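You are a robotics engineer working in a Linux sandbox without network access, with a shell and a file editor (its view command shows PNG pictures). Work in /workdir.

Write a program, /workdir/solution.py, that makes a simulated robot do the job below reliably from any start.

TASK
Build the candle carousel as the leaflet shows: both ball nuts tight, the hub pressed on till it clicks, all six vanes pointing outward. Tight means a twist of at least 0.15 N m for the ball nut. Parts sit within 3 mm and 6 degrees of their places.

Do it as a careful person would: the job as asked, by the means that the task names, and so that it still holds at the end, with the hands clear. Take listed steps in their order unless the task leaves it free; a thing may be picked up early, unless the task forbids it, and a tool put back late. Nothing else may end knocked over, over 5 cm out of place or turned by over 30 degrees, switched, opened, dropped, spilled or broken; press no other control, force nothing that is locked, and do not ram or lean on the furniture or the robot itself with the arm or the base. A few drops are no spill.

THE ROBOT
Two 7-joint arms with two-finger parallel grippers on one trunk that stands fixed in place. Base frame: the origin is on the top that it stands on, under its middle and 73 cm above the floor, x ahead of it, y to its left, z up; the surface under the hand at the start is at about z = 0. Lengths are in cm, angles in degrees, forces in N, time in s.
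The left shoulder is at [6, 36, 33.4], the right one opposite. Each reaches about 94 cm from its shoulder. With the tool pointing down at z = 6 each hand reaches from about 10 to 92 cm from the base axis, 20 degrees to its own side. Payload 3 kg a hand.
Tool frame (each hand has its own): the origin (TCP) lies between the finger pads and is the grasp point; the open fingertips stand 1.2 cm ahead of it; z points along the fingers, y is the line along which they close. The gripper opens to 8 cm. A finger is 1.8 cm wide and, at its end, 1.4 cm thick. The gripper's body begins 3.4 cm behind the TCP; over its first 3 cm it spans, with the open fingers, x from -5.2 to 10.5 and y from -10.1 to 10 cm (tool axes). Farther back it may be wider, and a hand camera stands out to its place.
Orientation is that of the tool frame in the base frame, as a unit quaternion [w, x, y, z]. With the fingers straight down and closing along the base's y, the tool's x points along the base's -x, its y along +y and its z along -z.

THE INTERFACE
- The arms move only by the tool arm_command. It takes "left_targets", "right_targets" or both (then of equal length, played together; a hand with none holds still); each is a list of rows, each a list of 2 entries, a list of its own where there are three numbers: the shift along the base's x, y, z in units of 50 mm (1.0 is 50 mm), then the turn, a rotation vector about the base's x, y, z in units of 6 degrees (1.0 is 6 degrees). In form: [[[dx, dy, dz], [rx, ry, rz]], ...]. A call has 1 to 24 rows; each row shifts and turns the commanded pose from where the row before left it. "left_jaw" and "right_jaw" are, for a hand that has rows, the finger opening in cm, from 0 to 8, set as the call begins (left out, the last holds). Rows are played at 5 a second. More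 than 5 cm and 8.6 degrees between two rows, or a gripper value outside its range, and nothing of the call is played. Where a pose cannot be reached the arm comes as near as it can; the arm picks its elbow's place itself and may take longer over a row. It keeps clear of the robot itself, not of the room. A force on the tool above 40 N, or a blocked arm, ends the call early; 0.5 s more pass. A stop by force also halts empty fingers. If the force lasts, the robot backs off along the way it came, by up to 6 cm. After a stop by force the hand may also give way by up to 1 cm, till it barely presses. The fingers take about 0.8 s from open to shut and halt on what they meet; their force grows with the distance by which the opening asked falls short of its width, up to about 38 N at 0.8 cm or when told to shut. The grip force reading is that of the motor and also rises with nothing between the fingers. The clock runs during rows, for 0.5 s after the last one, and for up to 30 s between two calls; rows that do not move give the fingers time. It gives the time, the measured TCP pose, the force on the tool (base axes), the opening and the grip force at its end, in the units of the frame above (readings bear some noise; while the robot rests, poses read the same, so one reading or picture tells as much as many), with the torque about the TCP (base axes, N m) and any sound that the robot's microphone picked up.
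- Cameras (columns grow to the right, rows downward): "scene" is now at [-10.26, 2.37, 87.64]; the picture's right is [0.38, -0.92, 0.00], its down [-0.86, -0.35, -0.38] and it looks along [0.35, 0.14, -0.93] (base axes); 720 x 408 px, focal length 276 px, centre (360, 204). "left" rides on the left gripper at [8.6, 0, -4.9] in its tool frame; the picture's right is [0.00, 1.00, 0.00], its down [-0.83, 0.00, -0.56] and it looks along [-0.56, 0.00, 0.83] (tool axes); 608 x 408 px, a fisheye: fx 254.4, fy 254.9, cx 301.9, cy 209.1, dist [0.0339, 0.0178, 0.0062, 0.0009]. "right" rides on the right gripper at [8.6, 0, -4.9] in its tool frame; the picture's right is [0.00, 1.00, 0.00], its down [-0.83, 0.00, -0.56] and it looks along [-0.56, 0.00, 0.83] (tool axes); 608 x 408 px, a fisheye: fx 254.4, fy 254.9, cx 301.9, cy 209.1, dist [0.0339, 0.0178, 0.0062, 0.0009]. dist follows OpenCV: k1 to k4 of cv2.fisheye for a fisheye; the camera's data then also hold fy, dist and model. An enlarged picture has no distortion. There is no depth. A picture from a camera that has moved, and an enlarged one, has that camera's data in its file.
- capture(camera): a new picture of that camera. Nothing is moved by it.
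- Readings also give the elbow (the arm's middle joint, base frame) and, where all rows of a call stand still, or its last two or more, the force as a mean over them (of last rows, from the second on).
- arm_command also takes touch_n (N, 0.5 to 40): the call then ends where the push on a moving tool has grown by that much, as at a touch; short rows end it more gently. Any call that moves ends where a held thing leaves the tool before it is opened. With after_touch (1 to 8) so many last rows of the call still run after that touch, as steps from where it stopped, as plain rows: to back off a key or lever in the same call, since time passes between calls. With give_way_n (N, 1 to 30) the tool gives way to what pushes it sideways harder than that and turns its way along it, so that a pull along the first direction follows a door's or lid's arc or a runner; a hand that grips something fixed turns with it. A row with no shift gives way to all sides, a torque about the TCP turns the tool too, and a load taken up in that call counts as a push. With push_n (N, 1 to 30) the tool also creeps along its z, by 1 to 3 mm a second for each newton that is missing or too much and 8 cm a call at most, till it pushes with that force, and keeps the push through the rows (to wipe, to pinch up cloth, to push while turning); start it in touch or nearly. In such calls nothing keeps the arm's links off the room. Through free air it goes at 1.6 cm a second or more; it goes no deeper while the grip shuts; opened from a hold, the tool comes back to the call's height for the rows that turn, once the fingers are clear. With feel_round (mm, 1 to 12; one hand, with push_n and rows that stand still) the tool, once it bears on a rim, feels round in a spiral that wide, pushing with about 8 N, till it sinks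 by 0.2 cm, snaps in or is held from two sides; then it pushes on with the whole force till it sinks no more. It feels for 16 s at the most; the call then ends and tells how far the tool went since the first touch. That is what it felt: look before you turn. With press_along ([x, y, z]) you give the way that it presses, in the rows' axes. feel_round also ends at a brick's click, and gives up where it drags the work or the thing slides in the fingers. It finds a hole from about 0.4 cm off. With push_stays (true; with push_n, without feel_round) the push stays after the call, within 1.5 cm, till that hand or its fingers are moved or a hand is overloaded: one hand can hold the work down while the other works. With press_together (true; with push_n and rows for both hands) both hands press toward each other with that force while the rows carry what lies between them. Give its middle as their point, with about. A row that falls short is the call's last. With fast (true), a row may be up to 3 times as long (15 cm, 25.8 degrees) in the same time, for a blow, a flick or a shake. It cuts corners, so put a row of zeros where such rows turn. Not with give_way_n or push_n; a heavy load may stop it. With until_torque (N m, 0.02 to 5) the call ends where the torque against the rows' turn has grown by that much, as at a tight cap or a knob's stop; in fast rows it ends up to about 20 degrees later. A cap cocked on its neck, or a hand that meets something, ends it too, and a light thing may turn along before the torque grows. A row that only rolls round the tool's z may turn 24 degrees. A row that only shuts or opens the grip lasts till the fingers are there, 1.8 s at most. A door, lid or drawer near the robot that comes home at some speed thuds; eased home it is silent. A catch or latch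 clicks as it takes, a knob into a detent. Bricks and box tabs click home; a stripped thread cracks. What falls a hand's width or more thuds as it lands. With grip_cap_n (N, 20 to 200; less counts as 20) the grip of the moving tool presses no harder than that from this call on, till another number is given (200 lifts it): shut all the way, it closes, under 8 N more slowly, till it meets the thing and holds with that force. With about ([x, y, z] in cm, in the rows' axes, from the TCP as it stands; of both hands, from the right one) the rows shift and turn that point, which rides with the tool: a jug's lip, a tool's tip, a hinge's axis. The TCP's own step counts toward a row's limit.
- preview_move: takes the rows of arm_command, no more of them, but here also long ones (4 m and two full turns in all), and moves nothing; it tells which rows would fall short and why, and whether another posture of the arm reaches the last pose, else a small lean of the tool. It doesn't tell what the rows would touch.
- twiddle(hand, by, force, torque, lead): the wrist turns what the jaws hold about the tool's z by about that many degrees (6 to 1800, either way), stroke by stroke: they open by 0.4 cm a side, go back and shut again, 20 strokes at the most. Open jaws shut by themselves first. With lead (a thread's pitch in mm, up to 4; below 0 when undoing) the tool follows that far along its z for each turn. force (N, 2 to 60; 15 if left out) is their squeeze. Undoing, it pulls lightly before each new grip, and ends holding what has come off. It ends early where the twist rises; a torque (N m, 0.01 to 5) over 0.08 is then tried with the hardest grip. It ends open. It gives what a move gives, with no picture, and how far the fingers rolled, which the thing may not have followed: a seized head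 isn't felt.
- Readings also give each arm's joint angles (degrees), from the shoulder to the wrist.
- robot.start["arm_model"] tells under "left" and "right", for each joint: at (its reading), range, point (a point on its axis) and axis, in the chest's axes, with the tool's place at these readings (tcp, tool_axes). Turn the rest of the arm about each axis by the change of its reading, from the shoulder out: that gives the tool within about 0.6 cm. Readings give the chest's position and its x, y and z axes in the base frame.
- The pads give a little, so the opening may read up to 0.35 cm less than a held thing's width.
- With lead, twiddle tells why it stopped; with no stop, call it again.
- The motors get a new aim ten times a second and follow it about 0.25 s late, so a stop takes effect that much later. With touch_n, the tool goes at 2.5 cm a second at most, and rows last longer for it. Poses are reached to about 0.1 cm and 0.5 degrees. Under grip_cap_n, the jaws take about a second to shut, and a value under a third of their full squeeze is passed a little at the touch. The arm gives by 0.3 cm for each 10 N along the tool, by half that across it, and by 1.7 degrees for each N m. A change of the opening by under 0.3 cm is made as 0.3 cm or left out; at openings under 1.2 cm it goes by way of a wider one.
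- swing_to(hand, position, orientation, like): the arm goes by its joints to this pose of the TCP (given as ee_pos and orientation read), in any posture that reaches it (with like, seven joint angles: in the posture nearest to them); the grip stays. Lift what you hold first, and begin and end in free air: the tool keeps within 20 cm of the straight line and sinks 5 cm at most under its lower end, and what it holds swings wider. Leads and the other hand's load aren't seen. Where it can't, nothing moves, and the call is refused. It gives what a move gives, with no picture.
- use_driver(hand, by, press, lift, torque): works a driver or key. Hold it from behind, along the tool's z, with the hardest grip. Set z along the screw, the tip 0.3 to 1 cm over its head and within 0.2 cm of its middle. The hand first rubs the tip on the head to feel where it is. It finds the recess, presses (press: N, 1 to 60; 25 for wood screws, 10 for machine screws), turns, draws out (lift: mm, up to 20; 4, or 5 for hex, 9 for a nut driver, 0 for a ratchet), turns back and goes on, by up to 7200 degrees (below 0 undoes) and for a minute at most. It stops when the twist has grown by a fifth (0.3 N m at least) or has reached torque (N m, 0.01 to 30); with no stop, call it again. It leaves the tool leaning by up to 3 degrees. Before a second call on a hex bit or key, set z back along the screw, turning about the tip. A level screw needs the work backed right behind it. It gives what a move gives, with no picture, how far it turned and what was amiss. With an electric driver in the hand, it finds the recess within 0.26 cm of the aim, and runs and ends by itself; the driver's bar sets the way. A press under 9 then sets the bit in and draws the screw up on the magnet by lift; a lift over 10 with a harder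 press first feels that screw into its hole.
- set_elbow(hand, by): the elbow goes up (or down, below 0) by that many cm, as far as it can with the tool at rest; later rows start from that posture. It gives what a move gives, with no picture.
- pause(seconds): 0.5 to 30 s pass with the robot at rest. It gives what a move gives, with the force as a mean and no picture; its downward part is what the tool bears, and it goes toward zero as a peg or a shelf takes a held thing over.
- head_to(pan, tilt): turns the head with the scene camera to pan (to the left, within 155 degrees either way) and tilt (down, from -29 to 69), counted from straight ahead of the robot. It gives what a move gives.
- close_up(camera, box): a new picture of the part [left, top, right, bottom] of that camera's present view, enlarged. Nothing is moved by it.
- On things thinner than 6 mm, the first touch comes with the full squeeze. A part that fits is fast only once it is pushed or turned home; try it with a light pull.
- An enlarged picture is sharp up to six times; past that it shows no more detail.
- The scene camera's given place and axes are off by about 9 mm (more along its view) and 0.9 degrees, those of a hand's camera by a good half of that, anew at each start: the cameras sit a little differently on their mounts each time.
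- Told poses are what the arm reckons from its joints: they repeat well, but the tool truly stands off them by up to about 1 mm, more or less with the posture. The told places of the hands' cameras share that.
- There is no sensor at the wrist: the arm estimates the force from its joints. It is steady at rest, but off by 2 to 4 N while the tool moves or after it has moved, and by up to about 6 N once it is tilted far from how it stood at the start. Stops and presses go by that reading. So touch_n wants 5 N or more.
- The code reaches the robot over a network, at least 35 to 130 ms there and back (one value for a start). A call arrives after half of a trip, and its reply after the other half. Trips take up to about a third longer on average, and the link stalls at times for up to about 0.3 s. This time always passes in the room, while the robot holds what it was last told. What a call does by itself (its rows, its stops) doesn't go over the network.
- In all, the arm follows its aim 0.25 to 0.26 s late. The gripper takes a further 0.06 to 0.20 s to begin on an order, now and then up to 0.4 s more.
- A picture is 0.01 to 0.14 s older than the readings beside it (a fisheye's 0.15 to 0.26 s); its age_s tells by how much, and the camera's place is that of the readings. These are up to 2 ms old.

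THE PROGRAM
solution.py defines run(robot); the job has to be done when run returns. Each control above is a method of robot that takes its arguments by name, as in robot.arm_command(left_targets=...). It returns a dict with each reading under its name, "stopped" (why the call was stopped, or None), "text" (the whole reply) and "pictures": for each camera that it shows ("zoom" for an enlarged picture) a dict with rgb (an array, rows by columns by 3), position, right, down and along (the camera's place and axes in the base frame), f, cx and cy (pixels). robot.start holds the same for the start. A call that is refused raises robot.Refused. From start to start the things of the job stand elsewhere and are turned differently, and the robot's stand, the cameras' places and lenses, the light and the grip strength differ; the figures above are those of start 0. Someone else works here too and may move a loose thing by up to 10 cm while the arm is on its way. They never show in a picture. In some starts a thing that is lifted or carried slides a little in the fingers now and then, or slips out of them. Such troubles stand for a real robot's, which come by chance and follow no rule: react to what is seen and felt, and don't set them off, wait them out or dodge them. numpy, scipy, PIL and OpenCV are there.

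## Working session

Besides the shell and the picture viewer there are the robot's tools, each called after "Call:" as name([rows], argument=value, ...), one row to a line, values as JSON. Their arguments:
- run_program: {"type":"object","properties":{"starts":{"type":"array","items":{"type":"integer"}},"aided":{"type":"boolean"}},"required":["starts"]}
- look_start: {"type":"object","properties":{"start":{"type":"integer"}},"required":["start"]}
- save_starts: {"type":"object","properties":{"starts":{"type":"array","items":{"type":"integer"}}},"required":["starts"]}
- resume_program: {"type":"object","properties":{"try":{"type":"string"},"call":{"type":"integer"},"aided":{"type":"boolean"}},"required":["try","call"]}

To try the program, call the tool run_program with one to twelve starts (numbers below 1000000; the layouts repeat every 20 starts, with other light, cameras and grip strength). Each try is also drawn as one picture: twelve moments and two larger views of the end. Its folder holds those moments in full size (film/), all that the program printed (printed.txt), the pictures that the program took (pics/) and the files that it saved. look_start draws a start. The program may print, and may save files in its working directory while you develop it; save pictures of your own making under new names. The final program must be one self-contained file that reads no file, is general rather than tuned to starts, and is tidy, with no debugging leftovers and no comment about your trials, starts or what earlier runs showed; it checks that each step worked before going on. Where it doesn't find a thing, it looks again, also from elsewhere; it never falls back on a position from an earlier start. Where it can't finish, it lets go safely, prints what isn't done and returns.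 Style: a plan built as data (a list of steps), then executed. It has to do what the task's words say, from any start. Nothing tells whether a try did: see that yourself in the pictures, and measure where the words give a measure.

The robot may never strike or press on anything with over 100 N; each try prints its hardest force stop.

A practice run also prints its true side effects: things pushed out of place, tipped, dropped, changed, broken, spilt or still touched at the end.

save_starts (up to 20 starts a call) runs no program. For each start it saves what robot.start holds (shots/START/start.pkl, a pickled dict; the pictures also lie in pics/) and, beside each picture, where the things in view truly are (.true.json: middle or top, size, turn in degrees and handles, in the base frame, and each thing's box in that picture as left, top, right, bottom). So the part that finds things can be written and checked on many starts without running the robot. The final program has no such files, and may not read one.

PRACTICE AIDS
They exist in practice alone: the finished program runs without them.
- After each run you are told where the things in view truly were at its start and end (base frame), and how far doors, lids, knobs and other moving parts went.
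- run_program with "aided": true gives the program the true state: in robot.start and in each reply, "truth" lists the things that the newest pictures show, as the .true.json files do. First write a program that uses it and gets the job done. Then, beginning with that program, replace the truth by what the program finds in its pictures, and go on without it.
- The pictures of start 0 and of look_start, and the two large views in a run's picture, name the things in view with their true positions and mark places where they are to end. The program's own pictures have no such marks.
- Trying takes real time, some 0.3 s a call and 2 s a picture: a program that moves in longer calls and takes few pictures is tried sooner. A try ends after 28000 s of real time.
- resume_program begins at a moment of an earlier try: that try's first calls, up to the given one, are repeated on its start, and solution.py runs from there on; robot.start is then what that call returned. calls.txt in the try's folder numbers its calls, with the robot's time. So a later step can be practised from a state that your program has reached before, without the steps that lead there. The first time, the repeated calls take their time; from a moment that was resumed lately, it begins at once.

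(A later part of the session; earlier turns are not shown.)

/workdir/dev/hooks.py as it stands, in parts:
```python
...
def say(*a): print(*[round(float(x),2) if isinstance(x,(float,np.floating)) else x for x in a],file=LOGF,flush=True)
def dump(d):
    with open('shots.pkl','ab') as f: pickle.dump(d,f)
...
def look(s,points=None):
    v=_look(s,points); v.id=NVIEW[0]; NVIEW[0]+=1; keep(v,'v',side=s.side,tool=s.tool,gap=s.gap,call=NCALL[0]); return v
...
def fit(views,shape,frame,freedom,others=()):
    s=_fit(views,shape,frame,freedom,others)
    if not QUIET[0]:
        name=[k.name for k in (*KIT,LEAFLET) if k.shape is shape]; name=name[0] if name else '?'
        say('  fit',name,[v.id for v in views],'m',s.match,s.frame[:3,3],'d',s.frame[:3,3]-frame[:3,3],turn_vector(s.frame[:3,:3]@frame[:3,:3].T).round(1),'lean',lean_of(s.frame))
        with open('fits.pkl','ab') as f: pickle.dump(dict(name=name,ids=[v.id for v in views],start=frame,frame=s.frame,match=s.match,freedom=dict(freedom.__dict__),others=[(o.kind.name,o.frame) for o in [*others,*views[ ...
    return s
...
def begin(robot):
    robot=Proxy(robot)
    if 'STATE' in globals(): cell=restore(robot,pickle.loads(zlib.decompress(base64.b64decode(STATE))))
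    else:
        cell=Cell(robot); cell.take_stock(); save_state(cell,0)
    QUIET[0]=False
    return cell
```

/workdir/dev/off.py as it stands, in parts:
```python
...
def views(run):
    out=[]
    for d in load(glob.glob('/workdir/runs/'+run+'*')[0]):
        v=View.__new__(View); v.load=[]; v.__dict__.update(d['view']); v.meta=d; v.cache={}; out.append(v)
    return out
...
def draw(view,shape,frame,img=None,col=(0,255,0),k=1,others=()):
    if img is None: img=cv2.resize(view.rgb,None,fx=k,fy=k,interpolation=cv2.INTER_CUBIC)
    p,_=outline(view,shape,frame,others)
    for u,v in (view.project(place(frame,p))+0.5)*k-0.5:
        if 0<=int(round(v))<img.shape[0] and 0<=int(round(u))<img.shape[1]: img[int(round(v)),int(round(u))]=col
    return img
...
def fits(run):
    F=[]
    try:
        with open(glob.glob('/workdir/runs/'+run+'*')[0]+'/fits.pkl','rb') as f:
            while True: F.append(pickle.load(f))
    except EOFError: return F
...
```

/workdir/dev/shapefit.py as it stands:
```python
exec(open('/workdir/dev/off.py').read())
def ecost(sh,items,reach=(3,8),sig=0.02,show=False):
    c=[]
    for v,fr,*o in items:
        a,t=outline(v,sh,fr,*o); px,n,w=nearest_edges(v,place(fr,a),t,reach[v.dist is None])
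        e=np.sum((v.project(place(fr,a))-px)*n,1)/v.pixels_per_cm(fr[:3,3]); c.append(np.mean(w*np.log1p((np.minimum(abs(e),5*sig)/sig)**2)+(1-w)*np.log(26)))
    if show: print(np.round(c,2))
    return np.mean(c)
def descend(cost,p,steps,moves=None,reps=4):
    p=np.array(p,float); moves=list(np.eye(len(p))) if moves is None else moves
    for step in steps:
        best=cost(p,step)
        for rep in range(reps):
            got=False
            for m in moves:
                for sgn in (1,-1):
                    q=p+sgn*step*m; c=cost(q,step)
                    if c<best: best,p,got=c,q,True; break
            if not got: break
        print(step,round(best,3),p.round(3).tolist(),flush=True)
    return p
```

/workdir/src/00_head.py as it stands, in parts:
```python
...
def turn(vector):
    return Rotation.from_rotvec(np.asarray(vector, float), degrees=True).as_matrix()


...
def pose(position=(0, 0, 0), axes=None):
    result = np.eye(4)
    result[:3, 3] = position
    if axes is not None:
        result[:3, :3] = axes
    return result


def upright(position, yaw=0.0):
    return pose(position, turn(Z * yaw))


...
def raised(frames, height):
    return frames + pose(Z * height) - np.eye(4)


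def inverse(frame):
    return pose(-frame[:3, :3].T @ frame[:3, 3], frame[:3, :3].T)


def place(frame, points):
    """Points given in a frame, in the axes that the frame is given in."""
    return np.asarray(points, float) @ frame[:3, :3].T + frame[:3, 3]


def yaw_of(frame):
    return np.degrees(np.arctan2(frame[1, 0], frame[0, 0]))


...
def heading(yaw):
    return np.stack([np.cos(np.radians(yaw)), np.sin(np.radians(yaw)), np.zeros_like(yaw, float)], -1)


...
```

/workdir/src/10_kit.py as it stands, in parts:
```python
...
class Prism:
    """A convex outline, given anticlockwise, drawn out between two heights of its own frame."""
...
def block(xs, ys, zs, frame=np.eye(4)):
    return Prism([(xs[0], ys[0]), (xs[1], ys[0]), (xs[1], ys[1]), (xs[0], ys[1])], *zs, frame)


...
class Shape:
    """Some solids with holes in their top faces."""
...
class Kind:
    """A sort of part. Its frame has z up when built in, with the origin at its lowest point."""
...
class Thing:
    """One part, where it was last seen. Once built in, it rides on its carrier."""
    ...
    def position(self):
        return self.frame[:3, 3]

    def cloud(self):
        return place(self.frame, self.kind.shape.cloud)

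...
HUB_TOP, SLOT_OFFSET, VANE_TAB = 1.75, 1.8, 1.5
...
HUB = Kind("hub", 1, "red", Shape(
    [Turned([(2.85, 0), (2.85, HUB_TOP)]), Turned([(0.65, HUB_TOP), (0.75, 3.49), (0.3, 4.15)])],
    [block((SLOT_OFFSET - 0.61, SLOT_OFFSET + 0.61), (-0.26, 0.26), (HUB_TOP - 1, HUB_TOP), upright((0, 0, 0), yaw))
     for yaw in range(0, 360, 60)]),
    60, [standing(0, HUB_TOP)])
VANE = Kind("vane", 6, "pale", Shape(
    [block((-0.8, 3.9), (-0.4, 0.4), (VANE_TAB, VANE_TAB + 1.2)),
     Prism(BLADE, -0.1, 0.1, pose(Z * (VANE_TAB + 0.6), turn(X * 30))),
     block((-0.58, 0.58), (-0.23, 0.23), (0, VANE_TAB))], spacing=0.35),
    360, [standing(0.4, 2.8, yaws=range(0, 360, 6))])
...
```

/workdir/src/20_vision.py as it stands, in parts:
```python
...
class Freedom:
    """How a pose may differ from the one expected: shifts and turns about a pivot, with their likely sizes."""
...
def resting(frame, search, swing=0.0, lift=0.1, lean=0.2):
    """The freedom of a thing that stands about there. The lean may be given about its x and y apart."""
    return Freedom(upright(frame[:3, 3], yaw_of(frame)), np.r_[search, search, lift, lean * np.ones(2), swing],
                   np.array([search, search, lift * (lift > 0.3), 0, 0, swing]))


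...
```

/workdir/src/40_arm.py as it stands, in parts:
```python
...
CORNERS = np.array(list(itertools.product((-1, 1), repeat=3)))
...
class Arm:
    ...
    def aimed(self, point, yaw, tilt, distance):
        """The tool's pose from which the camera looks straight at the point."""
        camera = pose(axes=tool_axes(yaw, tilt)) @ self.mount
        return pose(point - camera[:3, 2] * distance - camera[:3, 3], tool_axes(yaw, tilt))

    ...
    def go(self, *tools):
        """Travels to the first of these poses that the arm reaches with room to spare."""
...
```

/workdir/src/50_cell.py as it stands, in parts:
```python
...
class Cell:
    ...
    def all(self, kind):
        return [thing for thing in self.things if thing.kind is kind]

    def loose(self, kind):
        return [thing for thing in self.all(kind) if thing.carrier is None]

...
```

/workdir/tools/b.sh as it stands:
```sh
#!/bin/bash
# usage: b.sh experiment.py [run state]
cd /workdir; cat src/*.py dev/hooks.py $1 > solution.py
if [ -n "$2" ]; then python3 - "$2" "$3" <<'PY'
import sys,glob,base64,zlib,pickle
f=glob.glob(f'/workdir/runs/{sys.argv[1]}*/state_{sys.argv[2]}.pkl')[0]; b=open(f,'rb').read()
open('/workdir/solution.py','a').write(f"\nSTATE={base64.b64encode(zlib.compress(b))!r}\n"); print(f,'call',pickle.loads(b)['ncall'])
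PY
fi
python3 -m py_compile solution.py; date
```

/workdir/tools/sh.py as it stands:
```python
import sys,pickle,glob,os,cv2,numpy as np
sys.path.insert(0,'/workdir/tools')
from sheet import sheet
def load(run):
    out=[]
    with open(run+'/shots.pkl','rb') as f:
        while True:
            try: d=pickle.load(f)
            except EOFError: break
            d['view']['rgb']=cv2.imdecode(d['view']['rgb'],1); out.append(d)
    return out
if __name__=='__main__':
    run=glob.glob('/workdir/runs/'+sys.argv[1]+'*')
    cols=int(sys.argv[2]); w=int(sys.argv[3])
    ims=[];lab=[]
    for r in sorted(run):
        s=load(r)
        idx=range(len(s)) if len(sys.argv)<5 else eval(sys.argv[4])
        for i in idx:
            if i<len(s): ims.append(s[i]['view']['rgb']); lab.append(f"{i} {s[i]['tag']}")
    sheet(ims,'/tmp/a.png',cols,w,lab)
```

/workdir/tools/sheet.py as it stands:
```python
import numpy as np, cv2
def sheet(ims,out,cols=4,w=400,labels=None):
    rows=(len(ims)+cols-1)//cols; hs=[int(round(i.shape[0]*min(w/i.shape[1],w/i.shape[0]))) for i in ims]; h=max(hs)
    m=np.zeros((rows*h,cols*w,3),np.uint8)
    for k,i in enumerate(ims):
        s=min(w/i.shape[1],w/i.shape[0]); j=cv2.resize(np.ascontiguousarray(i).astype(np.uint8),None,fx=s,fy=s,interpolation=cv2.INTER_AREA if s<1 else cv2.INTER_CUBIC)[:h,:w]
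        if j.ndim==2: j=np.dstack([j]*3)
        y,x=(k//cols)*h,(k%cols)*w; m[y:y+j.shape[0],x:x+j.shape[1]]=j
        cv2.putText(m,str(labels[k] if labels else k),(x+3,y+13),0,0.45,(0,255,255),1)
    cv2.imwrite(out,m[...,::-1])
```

View /tmp/a.png

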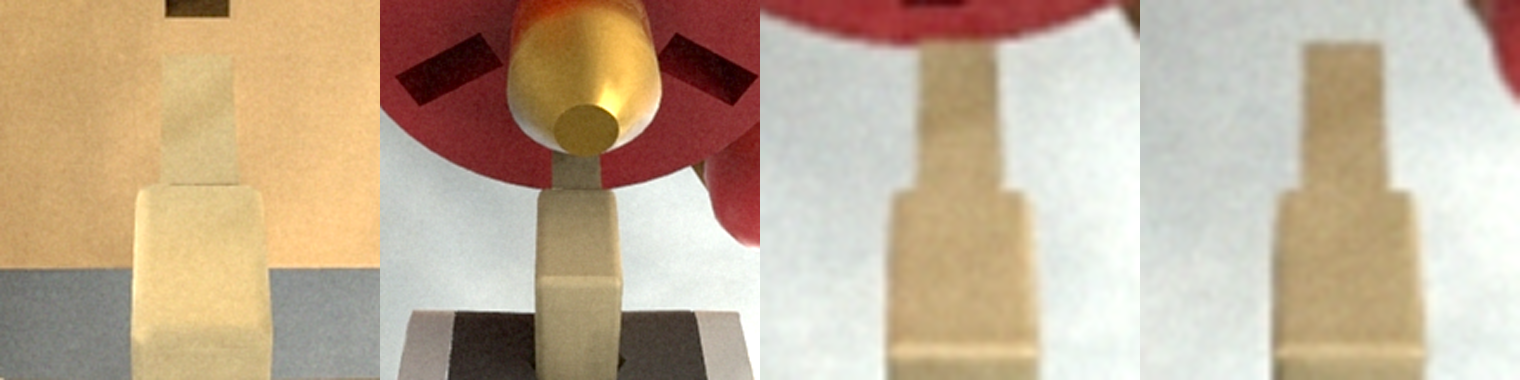

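```bash
cd /workdir; cat > /tmp/n.py <<'EOF'
exec(open('/workdir/dev/shapefit.py').read())
V=views('037'); F=fits('037')
get=lambda n,i:[f for f in F if f['name']==n and f['ids'][0]==i][0]['frame']
hub=fit([V[26]],HUB.shape,get('hub',25),Freedom(get('hub',25),np.array([.2,.2,.1,.5,.5,3]),np.array([.3,.3,0,0,0,4])),[Thing(VANE,get('vane',26))]); print(hub.match,hub.frame[:3,3],yaw_of(hub.frame),get('vane',26)[:3,3],yaw_of(get('vane',26)))
k=round((yaw_of(get('vane',26))-yaw_of(hub.frame))/60)*60
seat=hub.frame@upright(heading(np.float64(k))*1.8+Z*HUB_TOP,k)
grip=inverse(V[21].meta['tool'])@raised(get('vane',21),1.5)
names='x0 x1 w h tl tw tab bx bw tx tw2 cx cw ex ew th ang bz | Ax Ay Az Ayaw Bx By Byaw gx gy gz gyaw sx sy sz syaw'
def mk(p):
    x0,x1,w,h,tl,tw,tab,bx,bw,tx,tw2,cx,cw,ex,ew,th,ang,bz=p[:18]
    B=[(bx,-bw),(tx,-tw2),(cx,-cw),(ex,-ew),(ex,ew),(cx,cw),(tx,tw2),(bx,bw)]
    return Shape([block((x0,x1),(-w,w),(0,h)),Prism(B,-th,th,pose(Z*bz,turn(X*ang*30))),block((-tl,tl),(-tw,tw),(-tab,0))],grain=0.2,spacing=2)
RACK=Kind('r',1,'',Shape([block((-1.5,1.5),(-1.5,1.5),(-3,-0.02))],spacing=2),0,[])
def items(p):
    A=upright(p[18:21],-90+p[21]*10); B=upright((p[22],p[23],p[20]),-90+p[24]*10); G=grip@upright(p[25:28],p[28]*10); S=seat@upright(p[29:32]*(0,1,0),p[32]*10)
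    return [(V[i],A,[Thing(RACK,A)]) for i in (11,12)]+[(V[i],B,[Thing(RACK,B)]) for i in (19,20)]+[(V[i],V[i].meta['tool']@G,[Thing(HUB,get('hub',i))] if i>21 else []) for i in (21,22,23,24)]+[(V[26],S,[Thing(HUB,hub.frame)])]
def cost(p,step,show=False): return ecost(mk(p),items(p),(3,7 if step>0.03 else 4),max(step/2,0.015),show)
p=[-0.8,3.9,0.38,1.2,0.58,0.23,1.5,2.5,0.8,7.7,1.75,8.25,1.65,8.55,1.15,0.1,1,0.6, 34.91,29.8,1.95,0,29.67,29.82,0, 0,0,0,0, 0,0,0,0]
p=descend(cost,p,(0.08,0.04,0.02,0.01),reps=3); cost(p,0.015,True); print(names)
pickle.dump(p,open('/tmp/vane.pkl','wb')); sh=mk(p); ims=[]
for v,fr,o in items(p):
    s=fit([v],sh,fr,resting(fr,0.2,1,0.15,0.2),o); print(round(s.match,2),s.frame[:3,3]-fr[:3,3])
    if v.dist is None: v.rgb=(np.clip(v.rgb/255.,0,1)**0.6*255).astype(np.uint8); ims.append(draw(v,Shape(sh.solids,grain=0.04),fr,None,(255,0,0),1,o))
sheet(ims,'/tmp/a.png',3,500,['']*5)
EOF
timeout 570 python3 /tmp/n.py
```

```text
0.8747463 [31.85  5.99 17.23] -68.7527638476251 [30.6   4.44 17.46] -128.4322064062052
0.08 1.937 [-0.8, 3.66, 0.38, 1.36, 0.66, 0.23, 1.5, 2.5, 0.8, 7.7, 1.75, 8.17, 1.65, 8.55, 1.15, 0.1, 0.92, 0.6, 34.91, 29.72, 1.95, 0.0, 29.67, 29.82, 0.0, 0.0, 0.0, 0.0, 0.0, 0.0, 0.0, 0.0, 0.0]
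0.04 2.185 [-0.84, 3.58, 0.38, 1.36, 0.7, 0.27, 1.54, 2.54, 0.8, 7.7, 1.75, 8.17, 1.65, 8.55, 1.15, 0.1, 0.96, 0.6, 34.91, 29.76, 1.95, 0.0, 29.67, 29.86, 0.0, 0.0, 0.0, 0.0, 0.0, 0.0, 0.0, 0.0, 0.0]
0.02 2.242 [-0.84, 3.56, 0.4, 1.34, 0.7, 0.27, 1.54, 2.52, 0.82, 7.7, 1.75, 8.17, 1.63, 8.55, 1.13, 0.1, 0.96, 0.6, 34.89, 29.74, 1.95, 0.02, 29.67, 29.84, 0.0, 0.0, 0.0, 0.0, 0.0, 0.0, 0.0, 0.0, -0.02]
0.01 2.229 [-0.84, 3.56, 0.4, 1.34, 0.7, 0.28, 1.55, 2.51, 0.82, 7.7, 1.75, 8.17, 1.63, 8.56, 1.12, 0.1, 0.96, 0.6, 34.89, 29.74, 1.95, 0.02, 29.67, 29.84, 0.0, 0.0, 0.0, 0.0, 0.0, 0.0, 0.01, 0.0, -0.04]
[2.96 2.57 2.65 2.24 2.18 1.81 1.79 1.78 2.09]
x0 x1 w h tl tw tab bx bw tx tw2 cx cw ex ew th ang bz | Ax Ay Az Ayaw Bx By Byaw gx gy gz gyaw sx sy sz syaw
0.79 [0.05 0.02 0.02]
0.55 [ 0.    0.04 -0.06]
0.7 [ 0.01  0.05 -0.  ]
0.62 [-0.01 -0.08 -0.07]
0.61 [ 0.01 -0.09 -0.04]
0.74 [-0.02 -0.03 -0.04]
0.8 [-0.05 -0.08 -0.04]
0.74 [-0.03 -0.03 -0.04]
0.8 [-0.15 -0.19 -0.08]
```

View /tmp/a.png

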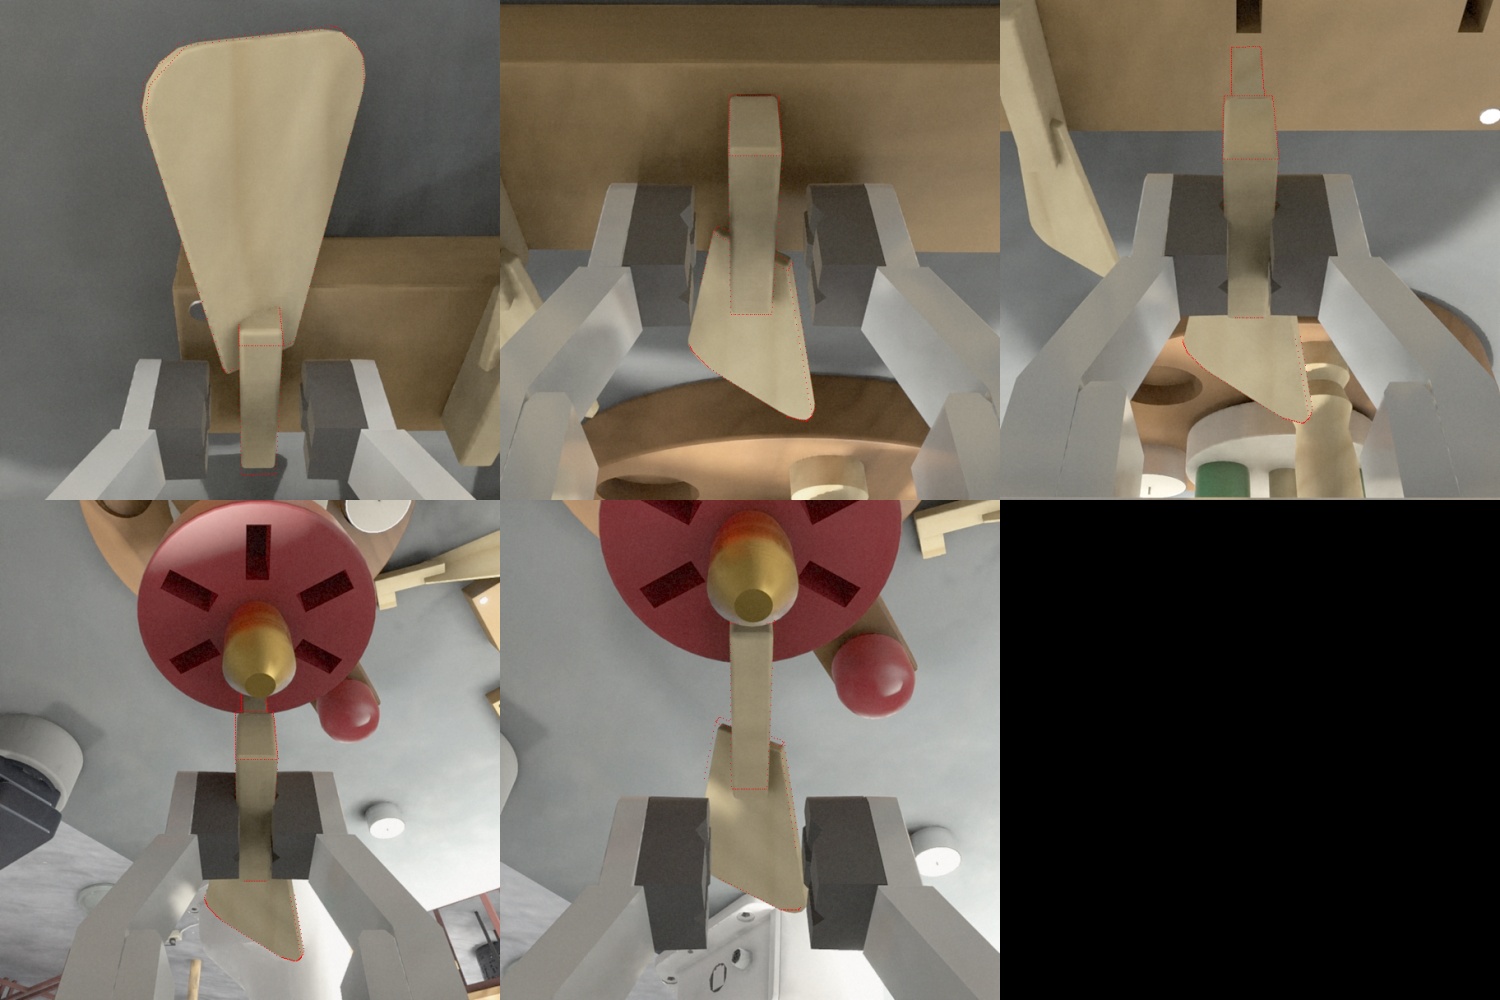

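```bash
cd /workdir; cat > /tmp/e.py <<'EOF'
def run(robot):
    cell=begin(robot); a=cell.right
    seated=[t for t in cell.all(VANE) if t.carrier][0]; fallen=min(cell.loose(VANE),key=lambda t:t.position[1])
    y0=yaw_of(seated.frame)
    for t,views in ((seated,[(y0+90,25),(y0-90,25),(y0+180,0),(y0+135,10),(y0,0),(y0-60,0)]),(fallen,[(0,-10),(90,-10),(-90,-20),(150,-20),(45,10)])):
        for yaw,tilt in views:
            c=place(t.frame,(2.5,0,1.5)) if t is seated else t.cloud().mean(0)
            try: a.go(*[a.aimed(c,yaw,tilt,d) for d in (17,20,23,27,31)])
            except Failed as e: say('skip',yaw); continue
            a.look(c+CORNERS*(4,4,2.5)); a.look()
EOF
tools/b.sh /tmp/e.py 037 14
```

```text
/workdir/runs/037_start3/state_14.pkl call 730
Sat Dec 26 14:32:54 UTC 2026
```

Call:
resume_program(try="037_start3", call=730)

```text
start 3: the program ran to its end; ended at 1172 s after 49 calls; force stops 0; side effects: none; picture: runs/038_start3/film.png
truly, at the start (base frame, cm): carousel foot middle [31.6, 5.5, 7.4], turned -97.0 degrees; tall tealight middle [21.9, -10.1, 1.0], turned -84.0 degrees; tall tealight middle [15.1, -13.7, 1.0], turned -111.0 degrees; tall tealight middle [17.4, -22.4, 1.0], turned -119.0 degrees; tall tealight middle [22.1, -30.4, 1.0], turned -79.0 degrees; turntable with spindle middle [42.5, -13.0, 9.3], turned -90.0 degrees; turned tree middle [39.0, -22.7, 3.5], turned -90.0 degrees; turned pillar middle [33.6, -10.8, 5.3], turned -100.0 degrees; turned tree middle [39.0, -28.3, 3.5], turned -90.0 degrees; turned pillar middle [28.9, -15.9, 5.3], turned -77.0 degrees; cross beam middle [42.0, 30.3, 0.5], turned -82.0 degrees; wooden vane middle [24.5, 39.9, 1.9], turned -90.0 degrees; wooden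 vane middle [29.7, 39.9, 1.9], turned -90.0 degrees; wooden vane middle [34.9, 39.9, 1.9], turned -90.0 degrees; wooden vane middle [24.5, 25.9, 1.9], turned -90.0 degrees; wooden vane middle [29.7, 25.9, 1.9], turned -90.0 degrees
truly, at the end (base frame, cm): carousel foot middle [31.9, 6.0, 7.4], turned -97.0 degrees; tall tealight middle [38.6, 9.6, 2.2], turned -76.0 degrees; tall tealight middle [37.6, 0.9, 2.2], turned 31.0 degrees; tall tealight middle [25.2, 2.3, 2.2], turned -141.0 degrees; tall tealight middle [22.1, -30.4, 1.0], turned -79.0 degrees; turntable with spindle middle [31.9, 5.9, 9.5], turned -98.0 degrees; turned tree middle [29.0, 6.4, 5.7], turned 127.0 degrees; turned pillar middle [30.9, -1.8, 7.2], turned -107.0 degrees; turned tree middle [34.7, 5.6, 5.7], turned -38.0 degrees; turned pillar middle [32.8, 13.8, 7.2], turned -97.0 degrees; cross beam middle [31.8, 6.0, 13.0], turned 83.0 degrees; wooden vane middle [24.5, 39.9, 1.9], turned -90.0 degrees; wooden vane middle [29.7, 39.9, 1.9], turned -90.0 degrees; wooden vane middle [34.9, 39.9, 1.9], turned -90.0 degrees; wooden vane middle [24.5, 25.9, 1.9], turned -90.0 degrees; wooden vane middle [28.2, 1.3, 19.0], turned -129.0 degrees
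```

```bash
cd /workdir; cat > /tmp/n.py <<'EOF'
exec(open('/workdir/dev/off.py').read())
V=views('038'); I=[i for i,v in enumerate(V) if v.dist is None]
for i in I: print(i,V[i].eye,V[i].rgb.shape)
sheet([(np.clip(V[i].rgb/255.,0,1)**0.7*255).astype(np.uint8) for i in I],'/tmp/a.png',4,400,[str(i) for i in I])
EOF
python3 /tmp/n.py
```

```text
0 [40.28 -6.05 27.93] (608, 608, 3)
2 [23.75 -4.85 33.02] (608, 608, 3)
4 [17.86  0.79 31.28] (608, 608, 3)
6 [34.39  9.69 33.07] (608, 608, 3)
8 [37.97  1.53 33.01] (608, 608, 3)
10 [31.91 -6.98 17.77] (608, 608, 3)
12 [ 38.6  -15.54  23.18] (608, 608, 3)
14 [38.   -3.05 18.66] (608, 608, 3)
16 [42.88 -8.86 24.46] (608, 608, 3)
18 [ 25.67 -19.81  21.77] (608, 608, 3)
```

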